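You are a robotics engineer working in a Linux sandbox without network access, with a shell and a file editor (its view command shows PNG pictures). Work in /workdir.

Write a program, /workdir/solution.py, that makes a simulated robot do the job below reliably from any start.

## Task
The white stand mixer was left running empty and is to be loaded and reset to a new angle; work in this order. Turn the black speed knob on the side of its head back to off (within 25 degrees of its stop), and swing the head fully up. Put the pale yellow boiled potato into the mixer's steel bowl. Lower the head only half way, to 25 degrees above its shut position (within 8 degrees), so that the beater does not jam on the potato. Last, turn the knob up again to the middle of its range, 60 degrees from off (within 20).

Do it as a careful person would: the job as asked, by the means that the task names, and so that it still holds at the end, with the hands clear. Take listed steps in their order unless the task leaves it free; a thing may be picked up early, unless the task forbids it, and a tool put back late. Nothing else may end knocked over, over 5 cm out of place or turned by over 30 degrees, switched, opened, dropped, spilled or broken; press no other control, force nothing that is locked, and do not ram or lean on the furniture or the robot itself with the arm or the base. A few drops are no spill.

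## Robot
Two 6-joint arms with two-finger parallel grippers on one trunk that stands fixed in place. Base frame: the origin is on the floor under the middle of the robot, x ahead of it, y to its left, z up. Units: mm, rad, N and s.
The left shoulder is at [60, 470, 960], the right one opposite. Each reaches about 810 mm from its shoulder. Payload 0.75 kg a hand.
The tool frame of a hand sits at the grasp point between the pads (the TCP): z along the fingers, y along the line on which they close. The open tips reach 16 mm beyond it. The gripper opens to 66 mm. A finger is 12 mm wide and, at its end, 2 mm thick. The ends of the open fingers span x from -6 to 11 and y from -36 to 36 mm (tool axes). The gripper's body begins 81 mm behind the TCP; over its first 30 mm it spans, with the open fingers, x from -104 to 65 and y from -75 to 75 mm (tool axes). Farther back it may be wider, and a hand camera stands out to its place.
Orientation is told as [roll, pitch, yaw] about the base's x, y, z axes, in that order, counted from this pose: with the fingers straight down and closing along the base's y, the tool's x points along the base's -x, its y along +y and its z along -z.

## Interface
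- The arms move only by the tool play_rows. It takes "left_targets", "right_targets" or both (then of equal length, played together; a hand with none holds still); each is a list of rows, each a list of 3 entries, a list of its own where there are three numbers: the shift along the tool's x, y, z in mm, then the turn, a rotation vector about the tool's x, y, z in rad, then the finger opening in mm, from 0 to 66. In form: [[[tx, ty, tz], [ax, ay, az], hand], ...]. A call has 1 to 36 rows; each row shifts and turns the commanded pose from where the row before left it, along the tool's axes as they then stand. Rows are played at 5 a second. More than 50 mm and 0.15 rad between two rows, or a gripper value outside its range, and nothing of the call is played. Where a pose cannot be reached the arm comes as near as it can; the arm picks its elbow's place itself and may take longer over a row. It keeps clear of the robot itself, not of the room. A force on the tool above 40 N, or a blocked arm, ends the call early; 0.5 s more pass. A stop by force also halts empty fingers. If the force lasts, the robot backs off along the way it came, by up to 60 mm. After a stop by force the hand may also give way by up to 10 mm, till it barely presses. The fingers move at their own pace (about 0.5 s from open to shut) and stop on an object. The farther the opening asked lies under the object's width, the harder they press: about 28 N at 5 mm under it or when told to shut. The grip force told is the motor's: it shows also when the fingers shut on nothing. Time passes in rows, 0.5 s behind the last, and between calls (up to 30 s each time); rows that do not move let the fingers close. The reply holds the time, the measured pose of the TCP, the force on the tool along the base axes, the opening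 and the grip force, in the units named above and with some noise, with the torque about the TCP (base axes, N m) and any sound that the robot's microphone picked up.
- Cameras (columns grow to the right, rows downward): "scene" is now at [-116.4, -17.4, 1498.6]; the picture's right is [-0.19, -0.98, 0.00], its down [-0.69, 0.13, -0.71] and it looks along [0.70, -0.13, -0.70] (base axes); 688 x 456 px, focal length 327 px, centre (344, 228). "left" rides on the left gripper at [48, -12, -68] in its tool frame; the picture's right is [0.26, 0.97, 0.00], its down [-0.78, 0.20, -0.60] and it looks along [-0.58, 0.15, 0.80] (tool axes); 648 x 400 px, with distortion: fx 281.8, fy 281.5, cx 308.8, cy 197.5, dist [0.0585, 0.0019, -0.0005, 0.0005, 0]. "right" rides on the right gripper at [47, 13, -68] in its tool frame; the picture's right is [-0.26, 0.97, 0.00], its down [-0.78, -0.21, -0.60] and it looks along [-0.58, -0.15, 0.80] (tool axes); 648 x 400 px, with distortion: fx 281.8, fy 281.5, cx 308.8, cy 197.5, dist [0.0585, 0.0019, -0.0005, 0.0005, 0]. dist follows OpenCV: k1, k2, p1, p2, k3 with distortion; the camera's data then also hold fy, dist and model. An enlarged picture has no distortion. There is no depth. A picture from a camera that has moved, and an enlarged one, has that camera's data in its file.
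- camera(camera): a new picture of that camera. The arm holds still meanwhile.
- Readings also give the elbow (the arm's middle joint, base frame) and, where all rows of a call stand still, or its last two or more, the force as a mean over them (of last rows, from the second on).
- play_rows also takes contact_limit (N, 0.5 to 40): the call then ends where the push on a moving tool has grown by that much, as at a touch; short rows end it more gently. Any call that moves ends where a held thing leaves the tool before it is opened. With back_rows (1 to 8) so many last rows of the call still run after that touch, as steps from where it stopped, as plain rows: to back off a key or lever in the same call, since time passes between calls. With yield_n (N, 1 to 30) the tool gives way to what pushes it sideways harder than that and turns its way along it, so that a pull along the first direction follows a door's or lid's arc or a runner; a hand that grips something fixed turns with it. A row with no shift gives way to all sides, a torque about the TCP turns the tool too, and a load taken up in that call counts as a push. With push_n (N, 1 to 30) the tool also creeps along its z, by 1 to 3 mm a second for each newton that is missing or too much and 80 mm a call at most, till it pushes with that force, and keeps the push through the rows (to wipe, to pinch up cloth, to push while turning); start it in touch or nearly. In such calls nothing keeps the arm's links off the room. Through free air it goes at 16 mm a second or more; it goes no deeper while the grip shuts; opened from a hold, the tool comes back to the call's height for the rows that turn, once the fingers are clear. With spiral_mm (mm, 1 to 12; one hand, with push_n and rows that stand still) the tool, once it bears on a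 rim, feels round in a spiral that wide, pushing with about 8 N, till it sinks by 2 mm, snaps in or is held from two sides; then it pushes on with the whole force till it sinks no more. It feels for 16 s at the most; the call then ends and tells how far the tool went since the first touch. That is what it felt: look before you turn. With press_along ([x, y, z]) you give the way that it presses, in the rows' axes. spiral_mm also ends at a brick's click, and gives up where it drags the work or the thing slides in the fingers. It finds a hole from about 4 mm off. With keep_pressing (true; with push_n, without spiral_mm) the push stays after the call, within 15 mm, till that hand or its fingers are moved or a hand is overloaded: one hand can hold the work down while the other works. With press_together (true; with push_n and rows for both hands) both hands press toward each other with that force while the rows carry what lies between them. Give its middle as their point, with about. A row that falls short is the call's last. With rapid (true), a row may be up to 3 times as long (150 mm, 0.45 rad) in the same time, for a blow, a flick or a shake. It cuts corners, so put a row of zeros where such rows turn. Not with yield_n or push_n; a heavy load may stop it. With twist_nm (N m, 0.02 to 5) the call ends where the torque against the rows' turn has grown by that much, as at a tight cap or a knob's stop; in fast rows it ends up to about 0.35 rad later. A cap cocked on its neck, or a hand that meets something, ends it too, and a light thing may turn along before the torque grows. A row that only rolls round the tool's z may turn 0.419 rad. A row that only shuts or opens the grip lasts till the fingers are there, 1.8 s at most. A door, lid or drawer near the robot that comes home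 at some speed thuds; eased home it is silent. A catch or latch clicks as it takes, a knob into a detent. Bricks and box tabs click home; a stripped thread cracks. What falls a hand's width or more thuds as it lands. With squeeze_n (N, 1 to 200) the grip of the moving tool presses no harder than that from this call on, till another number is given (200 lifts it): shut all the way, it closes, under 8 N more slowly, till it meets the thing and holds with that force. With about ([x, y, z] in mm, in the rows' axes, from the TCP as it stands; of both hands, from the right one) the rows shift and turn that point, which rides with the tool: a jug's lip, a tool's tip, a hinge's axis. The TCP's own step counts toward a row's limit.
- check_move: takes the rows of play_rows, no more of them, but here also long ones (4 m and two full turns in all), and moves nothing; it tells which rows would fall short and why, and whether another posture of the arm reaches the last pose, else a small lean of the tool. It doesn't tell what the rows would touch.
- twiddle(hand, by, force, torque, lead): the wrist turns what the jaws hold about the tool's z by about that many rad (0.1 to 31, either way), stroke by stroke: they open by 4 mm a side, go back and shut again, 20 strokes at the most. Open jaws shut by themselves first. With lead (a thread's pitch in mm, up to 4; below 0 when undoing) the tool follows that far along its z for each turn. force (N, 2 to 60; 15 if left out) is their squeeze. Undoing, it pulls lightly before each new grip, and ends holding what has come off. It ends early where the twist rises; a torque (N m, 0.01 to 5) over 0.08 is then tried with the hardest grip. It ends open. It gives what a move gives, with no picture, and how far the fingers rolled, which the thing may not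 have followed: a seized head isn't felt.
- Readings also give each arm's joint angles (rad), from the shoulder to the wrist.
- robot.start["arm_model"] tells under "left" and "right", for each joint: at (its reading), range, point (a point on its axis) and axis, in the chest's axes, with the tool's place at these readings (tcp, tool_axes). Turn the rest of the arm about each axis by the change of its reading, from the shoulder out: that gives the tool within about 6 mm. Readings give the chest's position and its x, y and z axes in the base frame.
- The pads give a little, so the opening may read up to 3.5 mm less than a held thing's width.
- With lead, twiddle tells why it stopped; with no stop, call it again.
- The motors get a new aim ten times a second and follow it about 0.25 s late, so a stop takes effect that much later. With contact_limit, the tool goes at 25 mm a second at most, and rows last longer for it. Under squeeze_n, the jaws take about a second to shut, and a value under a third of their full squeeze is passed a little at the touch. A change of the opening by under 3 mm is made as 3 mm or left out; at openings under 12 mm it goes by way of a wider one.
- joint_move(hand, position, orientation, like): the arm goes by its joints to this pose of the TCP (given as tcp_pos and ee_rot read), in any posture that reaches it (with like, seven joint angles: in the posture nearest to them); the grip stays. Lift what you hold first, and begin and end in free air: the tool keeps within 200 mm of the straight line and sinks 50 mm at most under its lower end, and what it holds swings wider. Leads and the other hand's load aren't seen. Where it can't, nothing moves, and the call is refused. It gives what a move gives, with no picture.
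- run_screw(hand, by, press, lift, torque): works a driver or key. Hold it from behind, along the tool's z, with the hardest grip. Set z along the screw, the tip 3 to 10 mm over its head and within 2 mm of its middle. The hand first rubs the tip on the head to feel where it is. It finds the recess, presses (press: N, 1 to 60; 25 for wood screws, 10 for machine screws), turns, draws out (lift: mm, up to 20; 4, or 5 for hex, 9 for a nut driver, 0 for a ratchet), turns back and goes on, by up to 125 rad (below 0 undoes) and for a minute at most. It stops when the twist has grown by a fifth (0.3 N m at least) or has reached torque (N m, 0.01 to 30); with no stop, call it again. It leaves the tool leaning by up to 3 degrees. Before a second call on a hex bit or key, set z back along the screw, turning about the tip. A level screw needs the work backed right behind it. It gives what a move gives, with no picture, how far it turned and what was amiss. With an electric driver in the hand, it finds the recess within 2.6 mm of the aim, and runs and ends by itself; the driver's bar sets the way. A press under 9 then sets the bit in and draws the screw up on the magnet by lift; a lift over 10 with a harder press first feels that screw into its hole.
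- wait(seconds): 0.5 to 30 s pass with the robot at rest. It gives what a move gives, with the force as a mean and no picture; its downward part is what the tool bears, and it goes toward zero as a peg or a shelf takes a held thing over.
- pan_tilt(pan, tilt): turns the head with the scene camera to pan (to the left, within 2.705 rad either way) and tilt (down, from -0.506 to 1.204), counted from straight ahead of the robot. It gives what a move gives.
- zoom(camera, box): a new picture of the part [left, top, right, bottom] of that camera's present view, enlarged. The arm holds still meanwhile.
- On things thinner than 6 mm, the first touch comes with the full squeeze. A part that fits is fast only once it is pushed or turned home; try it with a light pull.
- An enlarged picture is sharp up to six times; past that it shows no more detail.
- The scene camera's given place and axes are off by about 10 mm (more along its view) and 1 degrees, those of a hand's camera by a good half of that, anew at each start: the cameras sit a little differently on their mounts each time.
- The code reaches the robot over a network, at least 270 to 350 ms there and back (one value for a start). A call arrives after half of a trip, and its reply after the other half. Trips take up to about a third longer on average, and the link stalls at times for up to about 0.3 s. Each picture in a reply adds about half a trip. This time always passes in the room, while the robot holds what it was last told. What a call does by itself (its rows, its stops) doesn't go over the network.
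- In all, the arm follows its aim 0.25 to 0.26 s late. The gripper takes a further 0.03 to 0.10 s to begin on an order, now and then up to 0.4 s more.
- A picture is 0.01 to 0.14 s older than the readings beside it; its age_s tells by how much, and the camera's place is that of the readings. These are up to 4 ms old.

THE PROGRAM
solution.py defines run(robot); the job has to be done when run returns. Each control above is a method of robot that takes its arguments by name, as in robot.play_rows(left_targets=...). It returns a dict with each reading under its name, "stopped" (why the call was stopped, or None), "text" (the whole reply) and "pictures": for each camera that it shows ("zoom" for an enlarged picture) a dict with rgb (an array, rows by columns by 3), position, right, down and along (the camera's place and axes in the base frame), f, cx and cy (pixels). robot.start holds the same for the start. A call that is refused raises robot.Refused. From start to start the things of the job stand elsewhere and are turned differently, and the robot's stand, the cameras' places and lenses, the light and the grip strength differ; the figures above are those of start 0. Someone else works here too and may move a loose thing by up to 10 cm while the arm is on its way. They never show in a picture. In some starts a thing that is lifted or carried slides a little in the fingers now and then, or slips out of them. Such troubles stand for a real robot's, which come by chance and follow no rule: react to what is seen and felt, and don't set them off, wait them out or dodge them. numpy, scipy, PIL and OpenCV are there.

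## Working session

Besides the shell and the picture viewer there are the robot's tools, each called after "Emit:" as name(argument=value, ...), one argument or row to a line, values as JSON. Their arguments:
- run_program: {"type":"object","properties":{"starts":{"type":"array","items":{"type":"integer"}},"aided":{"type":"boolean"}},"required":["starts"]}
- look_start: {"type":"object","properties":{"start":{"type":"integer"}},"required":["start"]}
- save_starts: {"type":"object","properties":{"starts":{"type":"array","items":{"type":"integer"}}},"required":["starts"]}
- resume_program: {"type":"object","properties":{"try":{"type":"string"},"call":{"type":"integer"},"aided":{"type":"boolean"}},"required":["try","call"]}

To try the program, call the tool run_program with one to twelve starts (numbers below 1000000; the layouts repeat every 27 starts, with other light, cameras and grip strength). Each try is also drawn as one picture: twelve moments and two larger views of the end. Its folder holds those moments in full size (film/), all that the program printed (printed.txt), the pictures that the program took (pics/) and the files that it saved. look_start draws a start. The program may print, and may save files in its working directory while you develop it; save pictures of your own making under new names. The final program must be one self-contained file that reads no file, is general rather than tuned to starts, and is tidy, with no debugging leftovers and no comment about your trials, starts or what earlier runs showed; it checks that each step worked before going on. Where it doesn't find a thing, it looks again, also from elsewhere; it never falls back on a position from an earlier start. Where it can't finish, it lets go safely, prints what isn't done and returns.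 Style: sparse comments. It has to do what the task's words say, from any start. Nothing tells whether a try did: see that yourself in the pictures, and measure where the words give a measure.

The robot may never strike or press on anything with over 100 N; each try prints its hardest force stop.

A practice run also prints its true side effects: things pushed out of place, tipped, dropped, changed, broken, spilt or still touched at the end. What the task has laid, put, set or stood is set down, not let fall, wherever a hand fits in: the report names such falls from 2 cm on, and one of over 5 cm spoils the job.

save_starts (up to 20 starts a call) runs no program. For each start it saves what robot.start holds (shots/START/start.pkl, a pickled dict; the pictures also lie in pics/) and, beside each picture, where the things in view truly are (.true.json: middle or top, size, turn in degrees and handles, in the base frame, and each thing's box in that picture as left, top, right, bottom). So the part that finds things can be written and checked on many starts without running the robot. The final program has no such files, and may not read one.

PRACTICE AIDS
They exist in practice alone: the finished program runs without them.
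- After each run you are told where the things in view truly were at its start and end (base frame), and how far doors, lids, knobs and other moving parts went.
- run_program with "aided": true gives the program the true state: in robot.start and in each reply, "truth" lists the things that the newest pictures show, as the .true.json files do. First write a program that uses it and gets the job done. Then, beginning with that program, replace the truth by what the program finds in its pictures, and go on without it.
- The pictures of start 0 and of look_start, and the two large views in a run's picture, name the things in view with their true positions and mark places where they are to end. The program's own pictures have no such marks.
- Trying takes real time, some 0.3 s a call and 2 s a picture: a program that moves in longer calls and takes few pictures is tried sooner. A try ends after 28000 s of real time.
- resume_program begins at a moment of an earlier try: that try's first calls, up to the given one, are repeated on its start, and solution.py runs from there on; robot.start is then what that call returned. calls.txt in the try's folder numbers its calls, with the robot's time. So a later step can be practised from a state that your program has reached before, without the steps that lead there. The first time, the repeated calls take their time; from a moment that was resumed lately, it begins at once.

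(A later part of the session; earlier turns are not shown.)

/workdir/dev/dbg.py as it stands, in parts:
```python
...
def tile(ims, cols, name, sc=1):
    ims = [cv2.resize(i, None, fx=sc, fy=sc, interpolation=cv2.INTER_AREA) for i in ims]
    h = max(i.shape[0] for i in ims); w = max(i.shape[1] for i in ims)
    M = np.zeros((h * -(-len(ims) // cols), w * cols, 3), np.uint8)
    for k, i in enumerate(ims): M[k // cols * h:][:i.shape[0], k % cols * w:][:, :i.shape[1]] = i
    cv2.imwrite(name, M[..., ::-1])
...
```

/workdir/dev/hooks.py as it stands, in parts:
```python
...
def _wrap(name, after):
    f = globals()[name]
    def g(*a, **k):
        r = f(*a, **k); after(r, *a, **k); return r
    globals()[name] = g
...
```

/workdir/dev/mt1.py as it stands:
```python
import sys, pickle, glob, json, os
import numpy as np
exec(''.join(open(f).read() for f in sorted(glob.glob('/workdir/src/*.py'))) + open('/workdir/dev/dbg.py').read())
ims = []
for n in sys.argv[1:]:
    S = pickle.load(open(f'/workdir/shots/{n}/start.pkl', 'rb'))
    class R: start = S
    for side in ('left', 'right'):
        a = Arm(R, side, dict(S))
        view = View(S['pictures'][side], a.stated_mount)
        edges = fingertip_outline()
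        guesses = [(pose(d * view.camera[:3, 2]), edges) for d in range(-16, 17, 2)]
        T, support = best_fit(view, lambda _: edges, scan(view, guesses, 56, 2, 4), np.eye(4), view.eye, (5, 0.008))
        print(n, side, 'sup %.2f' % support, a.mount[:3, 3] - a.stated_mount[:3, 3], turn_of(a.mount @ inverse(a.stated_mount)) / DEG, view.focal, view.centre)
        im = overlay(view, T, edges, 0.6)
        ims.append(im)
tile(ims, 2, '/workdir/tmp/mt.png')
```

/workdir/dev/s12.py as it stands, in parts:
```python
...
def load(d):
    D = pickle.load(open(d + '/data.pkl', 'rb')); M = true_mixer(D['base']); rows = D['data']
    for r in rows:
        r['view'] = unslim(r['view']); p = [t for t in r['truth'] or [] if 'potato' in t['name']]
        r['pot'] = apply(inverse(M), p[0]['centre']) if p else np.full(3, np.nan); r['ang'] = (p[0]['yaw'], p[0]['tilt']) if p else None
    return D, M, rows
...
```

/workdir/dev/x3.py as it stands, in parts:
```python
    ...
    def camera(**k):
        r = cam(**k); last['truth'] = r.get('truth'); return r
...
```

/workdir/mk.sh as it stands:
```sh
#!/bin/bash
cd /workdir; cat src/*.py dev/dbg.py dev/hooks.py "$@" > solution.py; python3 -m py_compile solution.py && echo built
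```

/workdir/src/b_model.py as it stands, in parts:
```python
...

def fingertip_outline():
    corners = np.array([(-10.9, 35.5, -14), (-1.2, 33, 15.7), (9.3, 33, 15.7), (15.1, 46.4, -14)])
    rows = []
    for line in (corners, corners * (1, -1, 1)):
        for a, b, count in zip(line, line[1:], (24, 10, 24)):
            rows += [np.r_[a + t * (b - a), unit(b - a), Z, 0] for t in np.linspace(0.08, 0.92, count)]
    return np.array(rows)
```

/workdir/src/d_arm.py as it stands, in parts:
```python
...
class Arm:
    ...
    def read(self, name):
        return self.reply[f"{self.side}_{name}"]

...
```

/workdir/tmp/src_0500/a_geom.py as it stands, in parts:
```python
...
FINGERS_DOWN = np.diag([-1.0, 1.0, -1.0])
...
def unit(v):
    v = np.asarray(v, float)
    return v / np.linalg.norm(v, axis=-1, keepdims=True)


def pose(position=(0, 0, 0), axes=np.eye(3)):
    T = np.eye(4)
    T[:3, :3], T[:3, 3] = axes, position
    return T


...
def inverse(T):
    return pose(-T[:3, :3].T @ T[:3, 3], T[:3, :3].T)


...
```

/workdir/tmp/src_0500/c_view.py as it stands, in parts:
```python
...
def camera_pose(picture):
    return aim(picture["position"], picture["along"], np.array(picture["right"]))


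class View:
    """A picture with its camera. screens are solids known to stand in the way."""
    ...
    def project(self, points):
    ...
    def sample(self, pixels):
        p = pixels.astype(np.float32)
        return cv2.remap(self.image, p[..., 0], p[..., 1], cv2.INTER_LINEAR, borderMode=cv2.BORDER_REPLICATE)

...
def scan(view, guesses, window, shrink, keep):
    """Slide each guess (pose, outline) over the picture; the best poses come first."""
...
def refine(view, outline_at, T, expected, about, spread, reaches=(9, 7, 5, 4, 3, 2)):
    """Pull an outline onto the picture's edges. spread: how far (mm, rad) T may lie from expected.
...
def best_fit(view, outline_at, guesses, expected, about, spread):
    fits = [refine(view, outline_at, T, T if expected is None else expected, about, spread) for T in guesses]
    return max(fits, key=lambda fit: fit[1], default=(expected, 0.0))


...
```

View /workdir/tmp/mt.png

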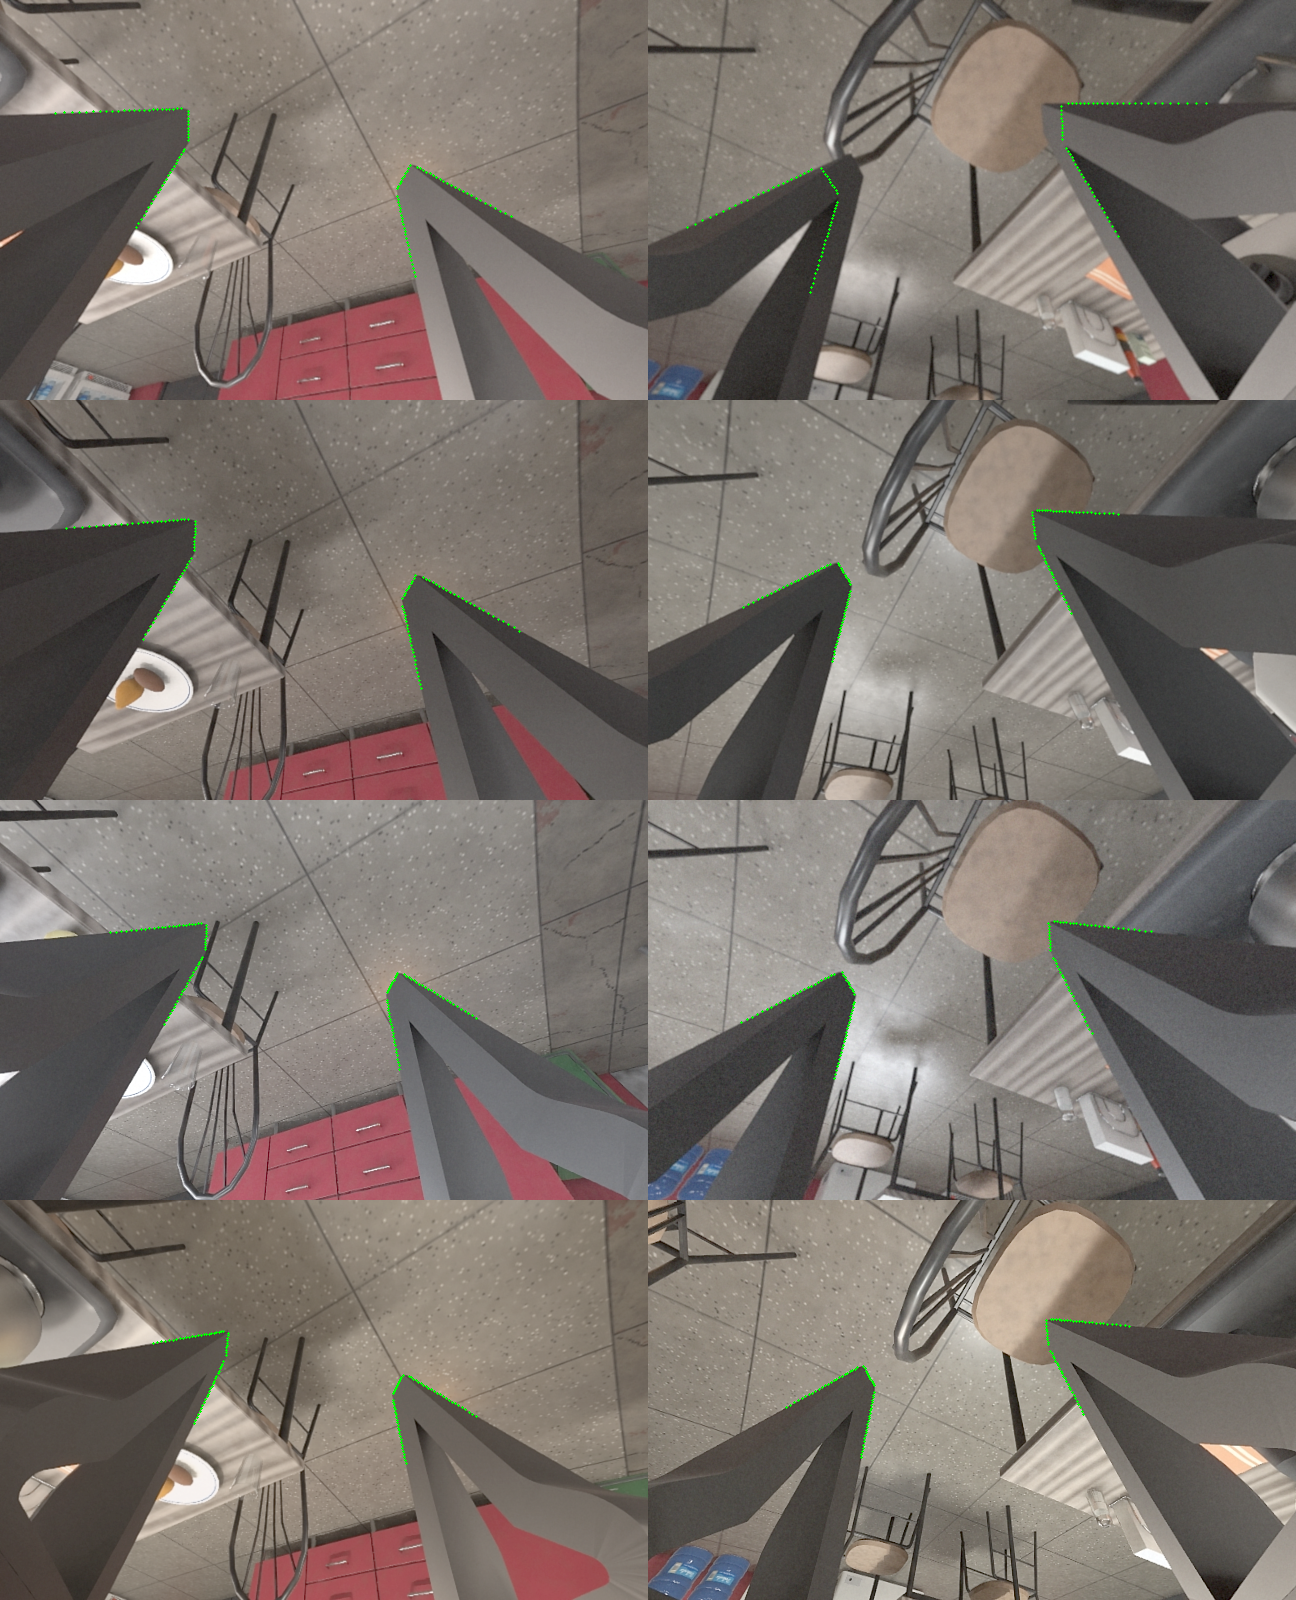

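```bash
cd /workdir && cat > dev/mt2.py <<'EOF'
import sys, pickle, glob, json, os, time
import numpy as np
from multiprocessing import Pool
exec(''.join(open(f).read() for f in sorted(glob.glob('/workdir/src/*.py'))) + open('/workdir/dev/dbg.py').read())
def pics():
    for f in sorted(glob.glob('/workdir/shots/*/start.pkl')):
        S = pickle.load(open(f, 'rb'))
        for side in ('left', 'right'):
            tool = pose(S[side + '_tcp_pos'], Rotation.from_euler("xyz", S[side + "_ee_rot"]).as_matrix() @ FINGERS_DOWN)
            yield f.split('/')[-2], side, S['pictures'][side], inverse(tool) @ camera_pose(S['pictures'][side])
def one(a):
    n, side, pic, stated = a
    view = View(pic, stated); edges = fingertip_outline()
    guesses = [(pose(d * view.camera[:3, 2]), edges) for d in range(-16, 17, 2)]
    t = time.process_time()
    fits = [refine(view, lambda _: edges, T, np.eye(4), view.eye, (5, 0.008)) for T in scan(view, guesses, 56, 2, 17)]
    t = time.process_time() - t
    sup = np.array([f[1] for f in fits]); P = np.array([(inverse(f[0]) @ view.camera)[:3, 3] - stated[:3, 3] for f in fits])
    b = sup.argmax(); far = np.linalg.norm(P - P[b], axis=1) > 3
    return n, side, sup[b], P[b], int(np.argmin(far)), int((~far).sum()), sup[far].max(initial=0), t
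if __name__ == '__main__':
    with Pool(8) as p: R = p.map(one, list(pics()))
    print(len(R), 'time', np.mean([r[7] for r in R]))
    print('std', np.std([r[3] for r in R], 0), 'max', np.abs([r[3] for r in R]).max(0))
    for r in sorted(R, key=lambda r: r[2] - r[6])[:14]: print(r[0], r[1], '%.2f' % r[2], r[3], 'first rank', r[4], 'count', r[5], 'rival %.2f' % r[6])
    print('ranks', np.bincount([r[4] for r in R]), 'counts', np.bincount([r[5] for r in R]), 'min sup', np.sort([r[2] for r in R])[:10])
EOF
OMP_NUM_THREADS=1 python3 dev/mt2.py; nproc; ls runs/044_start207/pics | head -5
```

```text
212 time 0.33594089948584904
std [4.27 3.5  5.79] max [15.12  9.57 14.36]
24 right 0.91 [ 4.08  6.11 -8.32] first rank 0 count 6 rival 0.89
1011 left 0.95 [  5.25  -7.66 -13.06] first rank 0 count 3 rival 0.91
1048 right 0.82 [ -5.35  -6.62 -12.29] first rank 0 count 9 rival 0.78
1012 left 0.93 [ 2.99  2.03 -5.66] first rank 0 count 7 rival 0.88
1032 left 0.94 [ 3.78 -3.8  -4.57] first rank 0 count 8 rival 0.89
25 right 0.96 [ 3.76  2.01 -3.49] first rank 0 count 7 rival 0.90
1024 left 0.97 [-0.3  -1.53 -9.17] first rank 1 count 4 rival 0.90
1019 right 0.97 [ 2.77  3.31 -7.51] first rank 0 count 6 rival 0.89
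1051 left 0.95 [-0.84 -1.11  3.04] first rank 0 count 5 rival 0.87
31 right 0.97 [ 5.15 -2.9  -6.53] first rank 1 count 6 rival 0.89
1003 left 0.98 [5.06 0.34 1.38] first rank 0 count 6 rival 0.90
1043 left 0.98 [  5.21  -1.62 -11.97] first rank 2 count 3 rival 0.90
1004 right 0.91 [ 0.8  -0.33 -4.32] first rank 0 count 9 rival 0.83
1028 left 0.97 [-2.46 -1.01  7.79] first rank 0 count 7 rival 0.88
ranks [184  17   8   2   1] counts [ 0  0  4  4 11 33 58 55 22 19  5  1] min sup [0.82 0.88 0.91 0.91 0.91 0.92 0.92 0.92 0.93 0.93]
2
000_left.json
000_left.png
000_right.json
000_right.png
000_scene.json
```

```bash
cd /workdir && cat > dev/mt3.py <<'EOF'
import sys, pickle, glob, json, os, time
import numpy as np
exec(''.join(open(f).read() for f in sorted(glob.glob('/workdir/src/*.py'))) + open('/workdir/dev/dbg.py').read())
exec(open('/workdir/dev/mt2.py').read().split('def one')[0].split('read())')[1])
# mean edge strength on the finger's side face, by the fitted mounts
P = list(pics()); acc = 0; out = []
ys, zs = np.meshgrid(np.arange(24, 60, 0.1), np.arange(22, -40, -0.1))
xs = 9.3 + (15.7 - zs) * 5.8 / 29.7
for n, side, pic, stated in P:
    v = View(pic, stated); edges = fingertip_outline()
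    guesses = [(pose(d * v.camera[:3, 2]), edges) for d in range(-16, 17, 2)]
    T, sup = best_fit(v, lambda _: edges, scan(v, guesses, 56, 2, 17), np.eye(4), v.eye, (5, 0.008))
    m = inverse(T) @ v.camera; out.append((n, side, pic, stated, m, sup))
pickle.dump(out, open('/workdir/tmp/mounts.pkl', 'wb'))
ims = []
for side in ('left', 'right'):
    for s in (1, -1):
        acc = 0; k = 0
        for n, sd, pic, stated, m, sup in out:
            if sd != side or sup < 0.95: continue
            v = View(pic, m); g = v.sample(v.project(np.stack([xs, s * ys, zs], -1))).mean(2)
            acc = acc + np.minimum(np.hypot(*np.gradient(g)) / 0.002, 1); k += 1
        ims.append(np.repeat((255 * acc / k).astype(np.uint8)[..., None], 3, 2))
tile(ims, 4, '/workdir/tmp/mt.png')
EOF
python3 dev/mt3.py
```

```text
(no output)
```

View /workdir/tmp/mt.png

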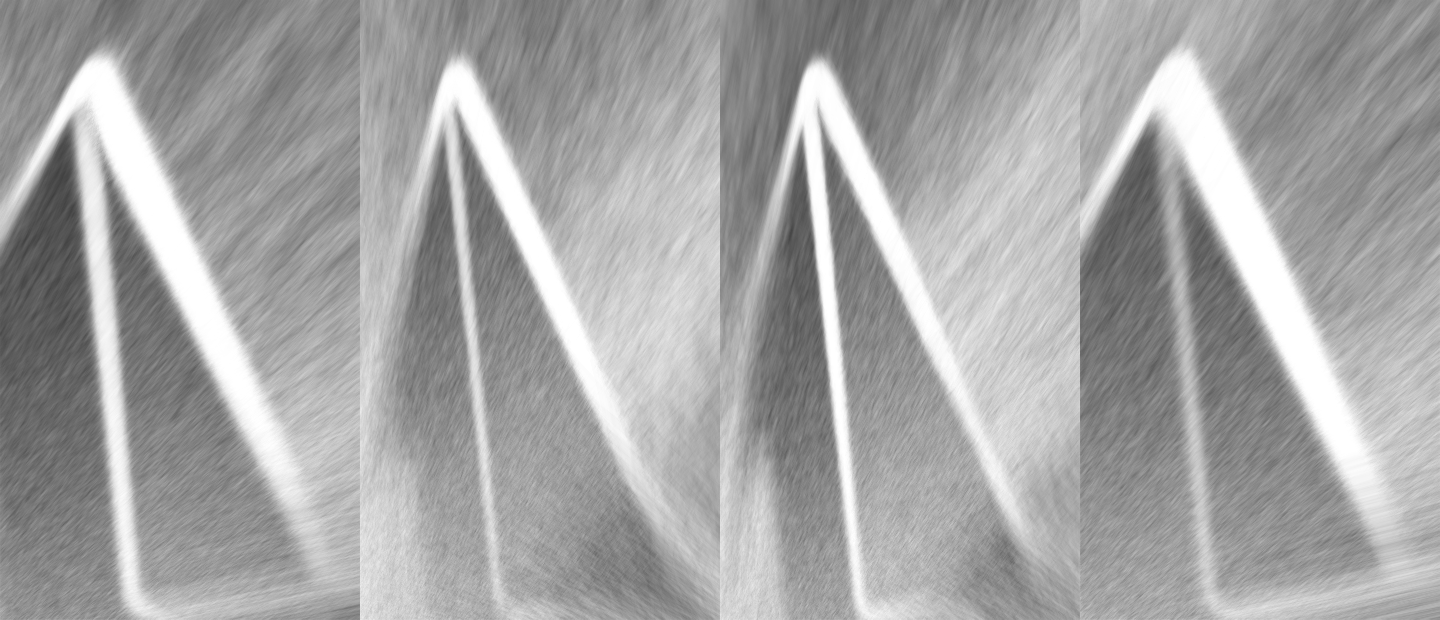

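```bash
cd /workdir && cat > dev/mt4.py <<'EOF'
import sys, pickle, glob, json, os, time
import numpy as np
from multiprocessing import Pool
exec(''.join(open(f).read() for f in sorted(glob.glob('/workdir/src/*.py'))) + open('/workdir/dev/dbg.py').read())
def model(counts):
    lines = np.array([[(-10.9, 35.5, -14), (-1.2, 33, 15.7)], [(-1.2, 33, 15.7), (9.3, 33, 15.7)], [(9.3, 33, 15.7), (15.1, 46.4, -14)], [(10.8, 33.3, 8), (15.1, 35.4, -14)]])
    return np.array([np.r_[a + t * (b - a), unit(b - a), Z, 0] for s in (1, -1) for (a, b), c in zip(lines * (1, s, 1), counts) for t in np.linspace(0.08, 0.92, c)])
def one(a):
    (n, side, pic, stated, m, _), counts = a
    view = View(pic, stated); edges = model(counts)
    guesses = [(pose(d * view.camera[:3, 2]), edges) for d in range(-20, 21, 2)]
    fits = [refine(view, lambda _: edges, T, np.eye(4), view.eye, (5, 0.008)) for T in scan(view, guesses, 56, 2, 21)]
    sup = np.array([f[1] for f in fits]); P = np.array([(inverse(f[0]) @ view.camera)[:3, 3] - stated[:3, 3] for f in fits])
    b = sup.argmax(); far = np.linalg.norm(P - P[b], axis=1) > 3
    return n, side, sup[b], P[b], int(np.argmin(far)), int((~far).sum()), sup[far].max(initial=0), P[b] - (m[:3, 3] - stated[:3, 3])
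if __name__ == '__main__':
    D = pickle.load(open('/workdir/tmp/mounts.pkl', 'rb'))
    for counts in ((24, 20, 24, 0), (24, 16, 24, 16), (20, 20, 20, 20)):
        with Pool(2) as p: R = p.map(one, [(d, counts) for d in D])
        print(counts, 'change mean', np.mean([r[7] for r in R], 0), 'std', np.std([r[7] for r in R], 0), 'max', np.abs([r[7] for r in R]).max(0))
        for r in sorted(R, key=lambda r: r[2] - r[6])[:5]: print(' ', r[0], r[1], '%.2f' % r[2], r[3], 'first rank', r[4], 'count', r[5], 'rival %.2f' % r[6], r[7])
        print('  ranks', np.bincount([r[4] for r in R]), 'counts', np.bincount([r[5] for r in R]), 'min sup', np.sort([r[2] for r in R])[:6], 'rivals', np.sort([r[6] for r in R])[-4:])
EOF
OMP_NUM_THREADS=1 python3 dev/mt4.py
```

```text
(24, 20, 24, 0) change mean [ 0.01  0.01 -0.04] std [0.11 0.2  0.42] max [1.54 2.81 5.92]
  24 right 0.90 [  5.62   8.92 -14.24] first rank 1 count 3 rival 0.86 [ 1.54  2.81 -5.92]
  1012 left 0.89 [ 3.03  2.04 -5.92] first rank 0 count 6 rival 0.82 [ 0.04  0.01 -0.26]
  1011 left 0.96 [  5.26  -7.66 -13.12] first rank 0 count 6 rival 0.89 [ 0.02  0.   -0.06]
  1032 left 0.94 [ 3.78 -3.8  -4.56] first rank 0 count 8 rival 0.84 [-0.   -0.    0.02]
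  1034 right 0.81 [-1.57 -4.66 -2.37] first rank 0 count 5 rival 0.71 [ 0.01 -0.01 -0.06]
  ranks [199  10   1   2] counts [ 0  0  1  3 21 36 70 40 28  9  1  3] min sup [0.77 0.81 0.84 0.88 0.89 0.89] rivals [0.86 0.86 0.86 0.89]
(24, 16, 24, 16) change mean [ 0.04  0.01 -0.03] std [0.1  0.19 0.4 ] max [1.48 2.63 5.75]
  1031 left 0.81 [ 2.33 -8.11  2.48] first rank 0 count 7 rival 0.72 [ 0.19 -0.19 -0.51]
  191 left 0.87 [ 3.22  2.17 -3.02] first rank 0 count 8 rival 0.77 [0.05 0.06 0.03]
  1007 left 0.89 [  4.21  -1.97 -10.64] first rank 0 count 7 rival 0.78 [0.07 0.05 0.  ]
  23 left 0.89 [ 3.47  2.01 -6.89] first rank 0 count 7 rival 0.78 [ 0.03  0.03 -0.01]
  24 right 0.84 [  5.56   8.75 -14.07] first rank 0 count 3 rival 0.72 [ 1.48  2.63 -5.75]
  ranks [199  10   2   1] counts [ 0  0  0  4  5 25 54 54 38 20 11  1] min sup [0.74 0.77 0.81 0.82 0.82 0.82] rivals [0.79 0.79 0.8  0.82]
(20, 20, 20, 20) change mean [ 0.05  0.01 -0.03] std [0.11 0.2  0.41] max [1.47 2.59 5.79]
  1031 left 0.76 [ 2.47 -8.41  1.99] first rank 0 count 6 rival 0.69 [ 0.34 -0.49 -1.  ]
  25 left 0.86 [-1.53  2.37  4.79] first rank 0 count 5 rival 0.74 [0.11 0.08 0.03]
  1034 right 0.71 [-1.56 -4.66 -2.4 ] first rank 0 count 7 rival 0.58 [ 0.02 -0.01 -0.09]
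  1049 left 0.87 [ 3.24 -1.98 -8.53] first rank 0 count 5 rival 0.74 [ 0.14  0.06 -0.06]
  191 left 0.84 [ 3.23  2.21 -2.98] first rank 0 count 9 rival 0.71 [0.06 0.11 0.07]
  ranks [207   2   1   1   0   1] counts [ 0  0  0  2  8 33 55 53 38 19  4] min sup [0.71 0.71 0.76 0.79 0.79 0.8 ] rivals [0.78 0.79 0.81 0.82]
```

```bash
cd /workdir && python3 - <<'EOF'
import re
p='src/b_model.py'; s=open(p).read()
old=s[s.index('def fingertip_outline'):]
new='''def fingertip_outline():
    lines = np.array([[(-10.9, 35.5, -14), (-1.2, 33, 15.7)], [(-1.2, 33, 15.7), (9.3, 33, 15.7)],
                      [(9.3, 33, 15.7), (15.1, 46.4, -14)], [(10.8, 33.3, 8), (15.1, 35.4, -14)]])
    return np.array([np.r_[a + t * (b - a), unit(b - a), Z, 0] for side in (1, -1)
                     for (a, b), count in zip(lines * (1, side, 1), (24, 16, 24, 16))
                     for t in np.linspace(0.08, 0.92, count)])


'''
open(p,'w').write(s.replace(old,new))
p='src/c_view.py'; s=open(p).read()
s=s.replace("for d in range(-16, 17, 2)]","for d in range(-20, 21, 2)]").replace("scan(view, guesses, 56, 2, 4), np.eye(4)","scan(view, guesses, 56, 2, 12), np.eye(4)")
open(p,'w').write(s)
EOF
sed -i 's/range(-16, 17, 2)/range(-20, 21, 2)/; s/56, 2, 4)/56, 2, 12)/' dev/mt1.py; python3 dev/mt1.py 207 24 1031 1034; tail -c 300 src/b_model.py | cat -A | tail -5
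```

```text
207 left sup 0.88 [-3.31  4.28  6.43] [-0.08 -0.15 -0.06] [281.8 281.5] [308.8 197.5]
207 right sup 0.95 [-3.23  2.19 -5.92] [-0.19  0.05  0.17] [281.8 281.5] [308.8 197.5]
24 left sup 0.87 [-7.53  5.53  6.22] [ 0.03 -0.28 -0.13] [281.8 281.5] [308.8 197.5]
24 right sup 0.84 [  5.56   8.75 -14.07] [-0.46 -0.04  0.52] [281.8 281.5] [308.8 197.5]
1031 left sup 0.81 [ 2.33 -8.11  2.48] [ 0.5   0.06 -0.29] [281.8 281.5] [308.8 197.5]
1031 right sup 0.96 [ 3.72  0.96 -7.6 ] [-0.17  0.02  0.36] [281.8 281.5] [308.8 197.5]
1034 left sup 0.99 [ 1.2  -5.81  0.99] [ 0.31 -0.08 -0.21] [281.8 281.5] [308.8 197.5]
1034 right sup 0.77 [-1.58 -4.65 -2.35] [ 0.25  0.06 -0.24] [281.8 281.5] [308.8 197.5]
    return np.array([np.r_[a + t * (b - a), unit(b - a), Z, 0] for side in (1, -1)$
                     for (a, b), count in zip(lines * (1, side, 1), (24, 16, 24, 16))$
                     for t in np.linspace(0.08, 0.92, count)])$
$
$
```

View /workdir/tmp/mt.png

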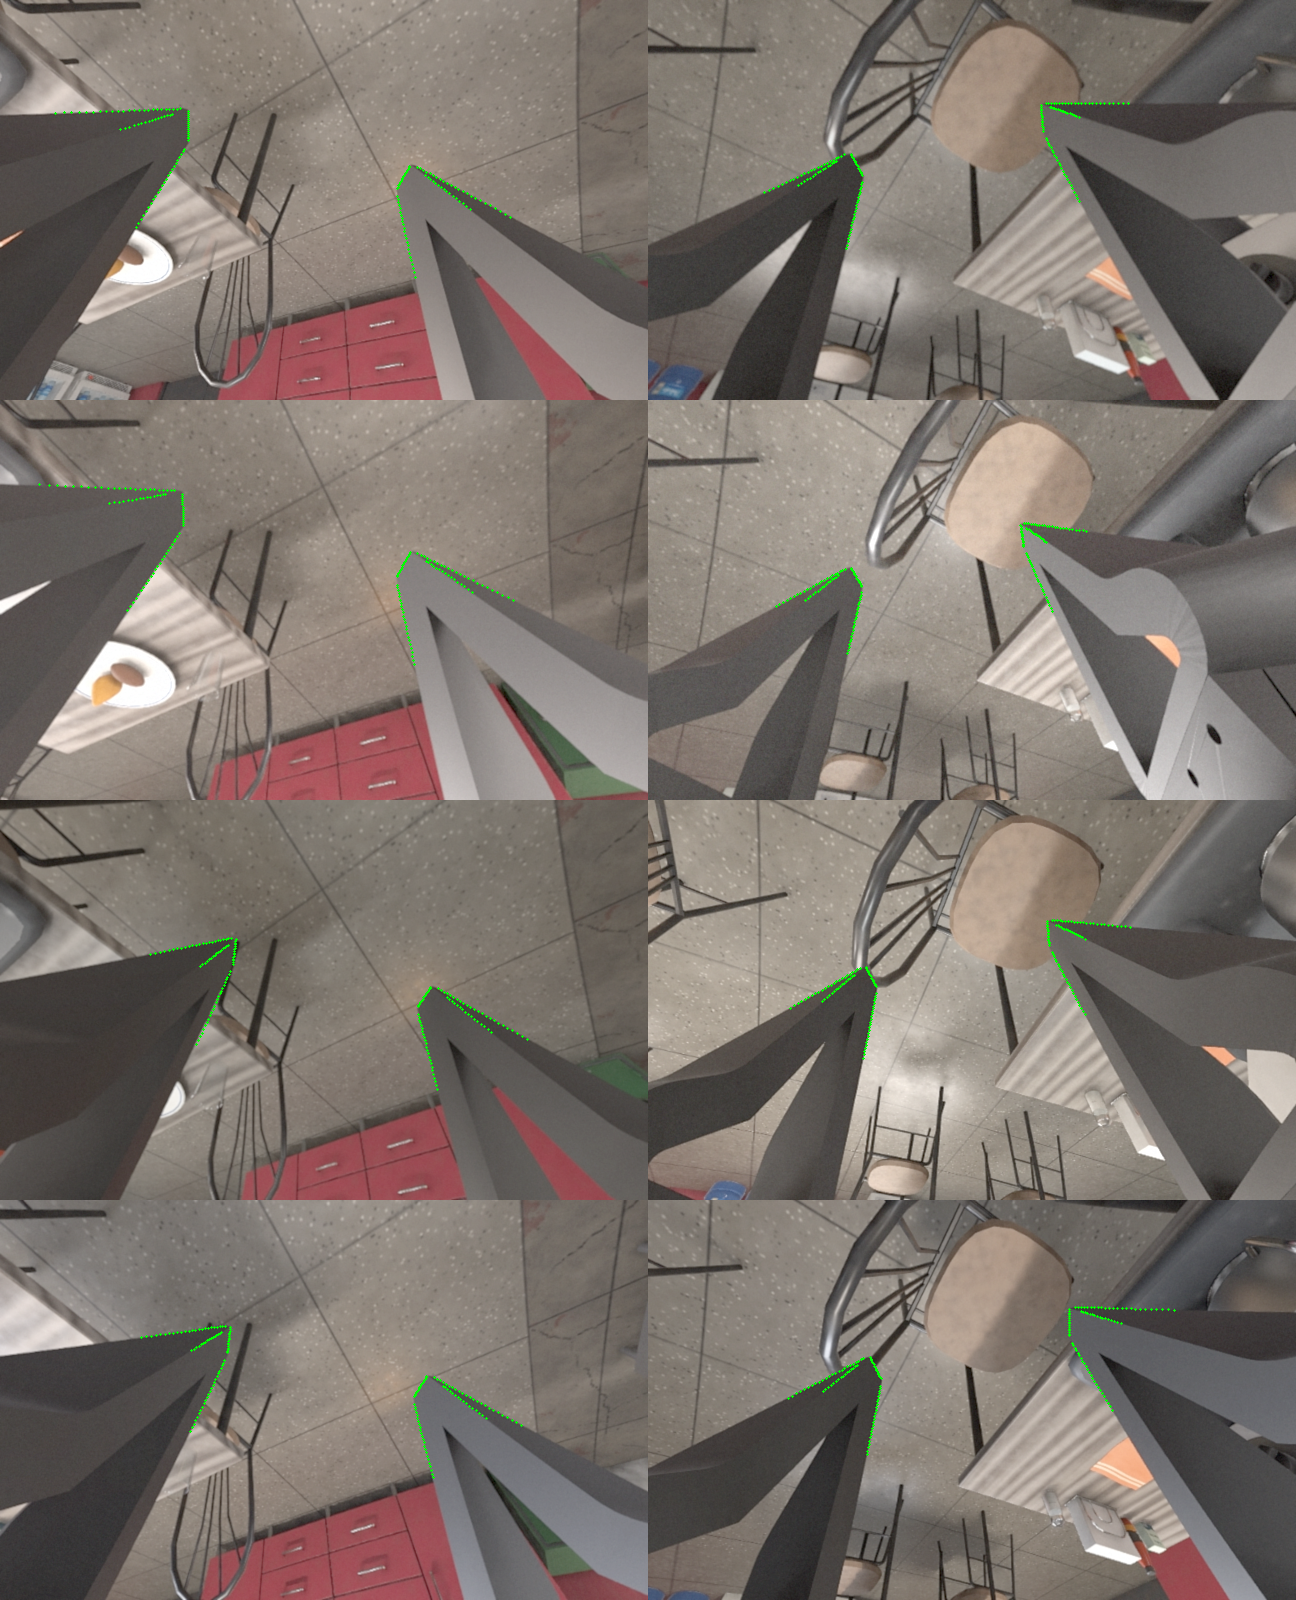

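```bash
cd /workdir && cat >> dev/hooks.py <<'EOF'
_wrap('fit_mount', lambda r, view: print(' mount', r[:3, 3] - view.eye))
EOF
./mk.sh
```

```text
built
```

Emit:
run_program(
  starts=[213,214,215,216,217,218,219,220,221,222,223,224],
)

```text
start 213: the program ran to its end; ended at 325 s after 160 calls; force stops 0; side effects: none; picture: runs/046_start213/film.png
truly, at the start (base frame, mm): stand mixer speed dial middle [539.0, -161.0, 1048.0], turned to 60.0 degrees (shut 0.0, open 120.0); stand mixer head middle [538.0, -57.0, 1046.0], turned to -0.0 degrees (shut 0.0, open 50.0); boiled potato middle [660.0, 199.0, 781.0], turned -129.0 degrees; mixer bowl middle [468.0, -13.0, 876.0], turned -135.0 degrees
truly, at the end (base frame, mm): stand mixer speed dial middle [557.0, -179.0, 1063.0], turned to 60.1 degrees (shut 0.0, open 120.0); stand mixer head middle [559.0, -78.0, 1089.0], turned to 22.3 degrees (shut 0.0, open 50.0); boiled potato middle [493.0, 0.0, 829.0], turned -154.0 degrees; mixer bowl middle [468.0, -13.0, 876.0], turned -135.0 degrees; stand mixer beater middle [465.0, 16.0, 977.0], turned to 16421.3 degrees (shut 0.0, open 180.0); stand mixer middle [530.0, -50.0, 872.0], turned -135.0 degrees
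truly, parts that move: stand mixer speed dial turns from 0 (shut) to 120 (open) degrees: 60 at the start, -0 to 60.9 on the way, 60.1 at the end; stand mixer head turns from 0 (shut) to 50 (open) degrees: -0 at the start, -0 to 50 on the way, 22.3 at the end; stand mixer beater turns from 0 (shut) to 180 (open) degrees: 6873 at the start, 6873 to 16421.3 on the way, 16421.3 at the end
Done.

start 214: the program ran to its end; ended at 292 s after 142 calls; force stops 0; side effects: none; picture: runs/046_start214/film.png
truly, at the start (base frame, mm): stand mixer speed dial middle [539.0, -232.0, 1048.0], turned to 60.0 degrees (shut 0.0, open 120.0); stand mixer head middle [538.0, -128.0, 1046.0], turned to -0.0 degrees (shut 0.0, open 50.0); boiled potato middle [669.0, 231.0, 781.0], turned -10.0 degrees; mixer bowl middle [468.0, -84.0, 876.0], turned -135.0 degrees
truly, at the end (base frame, mm): stand mixer speed dial middle [558.0, -251.0, 1064.0], turned to 60.2 degrees (shut 0.0, open 120.0); stand mixer head middle [561.0, -151.0, 1092.0], turned to 24.2 degrees (shut 0.0, open 50.0); boiled potato middle [510.0, -61.0, 832.0], turned -86.0 degrees; mixer bowl middle [468.0, -84.0, 876.0], turned -135.0 degrees; stand mixer beater middle [464.0, -54.0, 984.0], turned to 16784.8 degrees (shut 0.0, open 180.0); stand mixer middle [530.0, -120.0, 872.0], turned -135.0 degrees
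truly, parts that move: stand mixer speed dial turns from 0 (shut) to 120 (open) degrees: 60 at the start, -0 to 60.5 on the way, 60.2 at the end; stand mixer head turns from 0 (shut) to 50 (open) degrees: -0 at the start, -0 to 50 on the way, 24.2 at the end; stand mixer beater turns from 0 (shut) to 180 (open) degrees: 7485 at the start, 7485 to 16784.8 on the way, 16784.8 at the end
Done.

start 215: the program ran to its end; ended at 331 s after 164 calls; force stops 0; side effects: none; picture: runs/046_start215/film.png
truly, at the start (base frame, mm): stand mixer speed dial middle [504.0, -196.0, 1048.0], turned to 60.0 degrees (shut 0.0, open 120.0); stand mixer head middle [503.0, -92.0, 1046.0], turned to -0.0 degrees (shut 0.0, open 50.0); boiled potato middle [597.0, 187.0, 781.0], turned -86.0 degrees; mixer bowl middle [433.0, -48.0, 876.0], turned -135.0 degrees
truly, at the end (base frame, mm): stand mixer speed dial middle [523.0, -216.0, 1064.0], turned to 60.1 degrees (shut 0.0, open 120.0); stand mixer head middle [526.0, -116.0, 1092.0], turned to 24.4 degrees (shut 0.0, open 50.0); boiled potato middle [471.0, -33.0, 828.0], turned -56.0 degrees; mixer bowl middle [433.0, -48.0, 876.0], turned -135.0 degrees; stand mixer beater middle [429.0, -19.0, 985.0], turned to 17342.9 degrees (shut 0.0, open 180.0); stand mixer middle [495.0, -85.0, 872.0], turned -135.0 degrees
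truly, parts that move: stand mixer speed dial turns from 0 (shut) to 120 (open) degrees: 60 at the start, -0 to 61.3 on the way, 60.1 at the end; stand mixer head turns from 0 (shut) to 50 (open) degrees: -0 at the start, -0 to 50 on the way, 24.4 at the end; stand mixer beater turns from 0 (shut) to 180 (open) degrees: 7042.2 at the start, 7042.2 to 17342.9 on the way, 17342.9 at the end
Done.

start 216: the program ran to its end; ended at 331 s after 166 calls; force stops 0; side effects: none; picture: runs/046_start216/film.png
truly, at the start (base frame, mm): stand mixer speed dial middle [574.0, -196.0, 1048.0], turned to 60.0 degrees (shut 0.0, open 120.0); stand mixer head middle [574.0, -92.0, 1046.0], turned to -0.0 degrees (shut 0.0, open 50.0); boiled potato middle [687.0, 229.0, 781.0], turned -178.0 degrees; mixer bowl middle [503.0, -48.0, 876.0], turned -135.0 degrees
truly, at the end (base frame, mm): stand mixer speed dial middle [592.0, -214.0, 1063.0], turned to 60.1 degrees (shut 0.0, open 120.0); stand mixer head middle [594.0, -113.0, 1089.0], turned to 22.3 degrees (shut 0.0, open 50.0); boiled potato middle [531.0, -15.0, 831.0], turned 65.0 degrees; mixer bowl middle [503.0, -48.0, 876.0], turned -135.0 degrees; stand mixer beater middle [500.0, -19.0, 977.0], turned to 16180.1 degrees (shut 0.0, open 180.0); stand mixer middle [566.0, -85.0, 872.0], turned -135.0 degrees
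truly, parts that move: stand mixer speed dial turns from 0 (shut) to 120 (open) degrees: 60 at the start, 0 to 61.4 on the way, 60.1 at the end; stand mixer head turns from 0 (shut) to 50 (open) degrees: -0 at the start, -0 to 50 on the way, 22.3 at the end; stand mixer beater turns from 0 (shut) to 180 (open) degrees: 7103.4 at the start, 7103.4 to 16180.1 on the way, 16180.1 at the end
Done.

start 217: the program ran to its end; ended at 323 s after 160 calls; force stops 1, the hardest at 40 N; side effects: none; picture: runs/046_start217/film.png
truly, at the start (base frame, mm): stand mixer speed dial middle [539.0, -161.0, 1048.0], turned to 60.0 degrees (shut 0.0, open 120.0); stand mixer head middle [538.0, -57.0, 1046.0], turned to -0.0 degrees (shut 0.0, open 50.0); boiled potato middle [647.0, 237.0, 781.0], turned -130.0 degrees; mixer bowl middle [468.0, -13.0, 876.0], turned -135.0 degrees
truly, at the end (base frame, mm): stand mixer speed dial middle [557.0, -179.0, 1063.0], turned to 59.9 degrees (shut 0.0, open 120.0); stand mixer head middle [560.0, -78.0, 1089.0], turned to 22.7 degrees (shut 0.0, open 50.0); boiled potato middle [487.0, -10.0, 829.0], turned -162.0 degrees; mixer bowl middle [470.0, -9.0, 876.0], turned -135.0 degrees; stand mixer beater middle [465.0, 16.0, 978.0], turned to 16352.9 degrees (shut 0.0, open 180.0); stand mixer middle [530.0, -50.0, 872.0], turned -135.0 degrees
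truly, parts that move: stand mixer speed dial turns from 0 (shut) to 120 (open) degrees: 60 at the start, -0 to 62 on the way, 59.9 at the end; stand mixer head turns from 0 (shut) to 50 (open) degrees: -0 at the start, -0 to 50 on the way, 22.7 at the end; stand mixer beater turns from 0 (shut) to 180 (open) degrees: 7096.2 at the start, 7096.2 to 16352.9 on the way, 16352.9 at the end
  !! right t 108.9 stopped in row 3 (right hand): the force on the tool passed its limit at 40 N (the readings
Done.

start 218: the program ran to its end; ended at 359 s after 180 calls; force stops 0; side effects: none; picture: runs/046_start218/film.png
truly, at the start (base frame, mm): stand mixer speed dial middle [539.0, -232.0, 1048.0], turned to 60.0 degrees (shut 0.0, open 120.0); stand mixer head middle [538.0, -128.0, 1046.0], turned to -0.0 degrees (shut 0.0, open 50.0); boiled potato middle [580.0, 141.0, 781.0], turned -20.0 degrees; mixer bowl middle [468.0, -84.0, 876.0], turned -135.0 degrees
truly, at the end (base frame, mm): stand mixer speed dial middle [558.0, -251.0, 1064.0], turned to 60.3 degrees (shut 0.0, open 120.0); stand mixer head middle [561.0, -151.0, 1092.0], turned to 24.2 degrees (shut 0.0, open 50.0); boiled potato middle [506.0, -64.0, 830.0], turned -122.0 degrees; mixer bowl middle [468.0, -84.0, 876.0], turned -135.0 degrees; stand mixer beater middle [464.0, -54.0, 984.0], turned to 17202.5 degrees (shut 0.0, open 180.0); stand mixer middle [530.0, -120.0, 872.0], turned -135.0 degrees
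truly, parts that move: stand mixer speed dial turns from 0 (shut) to 120 (open) degrees: 60 at the start, 0 to 60.7 on the way, 60.3 at the end; stand mixer head turns from 0 (shut) to 50 (open) degrees: -0 at the start, -0 to 50 on the way, 24.2 at the end; stand mixer beater turns from 0 (shut) to 180 (open) degrees: 6966.6 at the start, 6966.6 to 17202.5 on the way, 17202.5 at the end
Trying to put the potato into the bowl: the potato is not where it was
Done.

start 219: the program ran to its end; ended at 329 s after 162 calls; force stops 1, the hardest at 40 N; side effects: none; picture: runs/046_start219/film.png
truly, at the start (base frame, mm): stand mixer speed dial middle [504.0, -126.0, 1048.0], turned to 60.0 degrees (shut 0.0, open 120.0); stand mixer head middle [503.0, -22.0, 1046.0], turned to -0.0 degrees (shut 0.0, open 50.0); boiled potato middle [611.0, 301.0, 781.0], turned 102.0 degrees; mixer bowl middle [433.0, 22.0, 876.0], turned -135.0 degrees
truly, at the end (base frame, mm): stand mixer speed dial middle [522.0, -144.0, 1063.0], turned to 59.9 degrees (shut 0.0, open 120.0); stand mixer head middle [525.0, -44.0, 1091.0], turned to 23.4 degrees (shut 0.0, open 50.0); boiled potato middle [459.0, 53.0, 829.0], turned -79.0 degrees; mixer bowl middle [433.0, 23.0, 876.0], turned -135.0 degrees; stand mixer beater middle [429.0, 52.0, 981.0], turned to 16666.1 degrees (shut 0.0, open 180.0); stand mixer middle [495.0, -14.0, 872.0], turned -135.0 degrees
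truly, parts that move: stand mixer speed dial turns from 0 (shut) to 120 (open) degrees: 60 at the start, -0 to 62 on the way, 59.9 at the end; stand mixer head turns from 0 (shut) to 50 (open) degrees: -0 at the start, -0 to 50 on the way, 23.4 at the end; stand mixer beater turns from 0 (shut) to 180 (open) degrees: 7107 at the start, 7107 to 16666.1 on the way, 16666.1 at the end
  !! right t 107.7 stopped in row 4 (right hand): the force on the tool passed its limit at 40 N (the readings
Done.

start 220: the program ran to its end; ended at 349 s after 168 calls; force stops 1, the hardest at 40 N; side effects: none; picture: runs/046_start220/film.png
truly, at the start (base frame, mm): stand mixer speed dial middle [539.0, -161.0, 1048.0], turned to 60.0 degrees (shut 0.0, open 120.0); stand mixer head middle [538.0, -57.0, 1046.0], turned to -0.0 degrees (shut 0.0, open 50.0); boiled potato middle [690.0, 253.0, 781.0], turned -28.0 degrees; mixer bowl middle [468.0, -13.0, 876.0], turned -135.0 degrees
truly, at the end (base frame, mm): stand mixer speed dial middle [557.0, -179.0, 1063.0], turned to 59.8 degrees (shut 0.0, open 120.0); stand mixer head middle [559.0, -78.0, 1089.0], turned to 22.6 degrees (shut 0.0, open 50.0); boiled potato middle [510.0, 18.0, 832.0], turned -109.0 degrees; mixer bowl middle [471.0, -9.0, 876.0], turned -136.0 degrees; stand mixer beater middle [465.0, 16.0, 978.0], turned to 16658.4 degrees (shut 0.0, open 180.0); stand mixer middle [530.0, -50.0, 872.0], turned -135.0 degrees
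truly, parts that move: stand mixer speed dial turns from 0 (shut) to 120 (open) degrees: 60 at the start, -0 to 63 on the way, 59.8 at the end; stand mixer head turns from 0 (shut) to 50 (open) degrees: -0 at the start, -0 to 49.9 on the way, 22.6 at the end; stand mixer beater turns from 0 (shut) to 180 (open) degrees: 7233 at the start, 7233 to 16658.4 on the way, 16658.4 at the end
  !! right t 109.6 stopped in row 3 (right hand): the force on the tool passed its limit at 40 N (the readings
Trying to put the potato into the bowl: the potato is not where it was
Done.

start 221: the program ran to its end; ended at 366 s after 183 calls; force stops 0; side effects: none; picture: runs/046_start221/film.png
truly, at the start (base frame, mm): stand mixer speed dial middle [539.0, -232.0, 1048.0], turned to 60.0 degrees (shut 0.0, open 120.0); stand mixer head middle [538.0, -128.0, 1046.0], turned to -0.0 degrees (shut 0.0, open 50.0); boiled potato middle [713.0, 185.0, 781.0], turned -102.0 degrees; mixer bowl middle [468.0, -84.0, 876.0], turned -135.0 degrees
truly, at the end (base frame, mm): stand mixer speed dial middle [557.0, -249.0, 1063.0], turned to 60.2 degrees (shut 0.0, open 120.0); stand mixer head middle [559.0, -149.0, 1089.0], turned to 22.3 degrees (shut 0.0, open 50.0); boiled potato middle [489.0, -72.0, 829.0], turned -123.0 degrees; mixer bowl middle [468.0, -83.0, 876.0], turned -134.0 degrees; stand mixer beater middle [465.0, -55.0, 977.0], turned to 15640.0 degrees (shut 0.0, open 180.0); stand mixer middle [530.0, -120.0, 872.0], turned -135.0 degrees
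truly, parts that move: stand mixer speed dial turns from 0 (shut) to 120 (open) degrees: 60 at the start, -0 to 60.9 on the way, 60.2 at the end; stand mixer head turns from 0 (shut) to 50 (open) degrees: -0 at the start, -0 to 50 on the way, 22.3 at the end; stand mixer beater turns from 0 (shut) to 180 (open) degrees: 7024.2 at the start, 7024.2 to 15640 on the way, 15640 at the end
  !! left t 145.5 stopped in row 10 (left hand): the held thing left the tool; the commanded pose is now the m
Trying to put the potato into the bowl: the potato slipped out
Done.

start 222: the program ran to its end; ended at 287 s after 148 calls; force stops 0; side effects: none; picture: runs/046_start222/film.png
truly, at the start (base frame, mm): stand mixer speed dial middle [539.0, -232.0, 1048.0], turned to 60.0 degrees (shut 0.0, open 120.0); stand mixer head middle [538.0, -128.0, 1046.0], turned to -0.0 degrees (shut 0.0, open 50.0); boiled potato middle [682.0, 145.0, 781.0], turned 128.0 degrees; mixer bowl middle [468.0, -84.0, 876.0], turned -135.0 degrees
truly, at the end (base frame, mm): stand mixer speed dial middle [557.0, -250.0, 1063.0], turned to 59.7 degrees (shut 0.0, open 120.0); stand mixer head middle [559.0, -149.0, 1089.0], turned to 22.6 degrees (shut 0.0, open 50.0); boiled potato middle [485.0, -53.0, 831.0], turned 51.0 degrees; mixer bowl middle [471.0, -80.0, 876.0], turned -131.0 degrees; stand mixer beater middle [465.0, -55.0, 978.0], turned to 15546.1 degrees (shut 0.0, open 180.0); stand mixer middle [530.0, -120.0, 872.0], turned -135.0 degrees
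truly, parts that move: stand mixer speed dial turns from 0 (shut) to 120 (open) degrees: 60 at the start, 0 to 60.4 on the way, 59.7 at the end; stand mixer head turns from 0 (shut) to 50 (open) degrees: -0 at the start, -0 to 50 on the way, 22.6 at the end; stand mixer beater turns from 0 (shut) to 180 (open) degrees: 6883.8 at the start, 6883.8 to 15546.1 on the way, 15546.1 at the end
Done.

start 223: the program ran to its end; ended at 302 s after 149 calls; force stops 0; side effects: none; picture: runs/046_start223/film.png
truly, at the start (base frame, mm): stand mixer speed dial middle [539.0, -232.0, 1048.0], turned to 60.0 degrees (shut 0.0, open 120.0); stand mixer head middle [538.0, -128.0, 1046.0], turned to -0.0 degrees (shut 0.0, open 50.0); boiled potato middle [686.0, 219.0, 781.0], turned -106.0 degrees; mixer bowl middle [468.0, -84.0, 876.0], turned -135.0 degrees
truly, at the end (base frame, mm): stand mixer speed dial middle [558.0, -251.0, 1063.0], turned to 59.9 degrees (shut 0.0, open 120.0); stand mixer head middle [561.0, -150.0, 1091.0], turned to 23.8 degrees (shut 0.0, open 50.0); boiled potato middle [483.0, -59.0, 829.0], turned -174.0 degrees; mixer bowl middle [468.0, -84.0, 876.0], turned -135.0 degrees; stand mixer beater middle [464.0, -54.0, 983.0], turned to 16230.5 degrees (shut 0.0, open 180.0); stand mixer middle [530.0, -120.0, 872.0], turned -135.0 degrees
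truly, parts that move: stand mixer speed dial turns from 0 (shut) to 120 (open) degrees: 60 at the start, -0 to 60.2 on the way, 59.9 at the end; stand mixer head turns from 0 (shut) to 50 (open) degrees: -0 at the start, -0 to 50 on the way, 23.8 at the end; stand mixer beater turns from 0 (shut) to 180 (open) degrees: 7153.8 at the start, 7153.8 to 16230.5 on the way, 16230.5 at the end
Done.

start 224: the program ran to its end; ended at 295 s after 147 calls; force stops 0; side effects: none; picture: runs/046_start224/film.png
truly, at the start (base frame, mm): stand mixer speed dial middle [539.0, -232.0, 1048.0], turned to 60.0 degrees (shut 0.0, open 120.0); stand mixer head middle [538.0, -128.0, 1046.0], turned to -0.0 degrees (shut 0.0, open 50.0); boiled potato middle [654.0, 217.0, 781.0], turned -76.0 degrees; mixer bowl middle [468.0, -84.0, 876.0], turned -135.0 degrees
truly, at the end (base frame, mm): stand mixer speed dial middle [558.0, -251.0, 1064.0], turned to 60.1 degrees (shut 0.0, open 120.0); stand mixer head middle [561.0, -151.0, 1092.0], turned to 24.0 degrees (shut 0.0, open 50.0); boiled potato middle [505.0, -60.0, 830.0], turned 44.0 degrees; mixer bowl middle [468.0, -84.0, 876.0], turned -135.0 degrees; stand mixer beater middle [464.0, -54.0, 984.0], turned to 16406.9 degrees (shut 0.0, open 180.0); stand mixer middle [530.0, -120.0, 872.0], turned -135.0 degrees
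truly, parts that move: stand mixer speed dial turns from 0 (shut) to 120 (open) degrees: 60 at the start, 0 to 61.5 on the way, 60.1 at the end; stand mixer head turns from 0 (shut) to 50 (open) degrees: -0 at the start, -0 to 50 on the way, 24 at the end; stand mixer beater turns from 0 (shut) to 180 (open) degrees: 7261.8 at the start, 7261.8 to 16406.9 on the way, 16406.9 at the end
Done.
```

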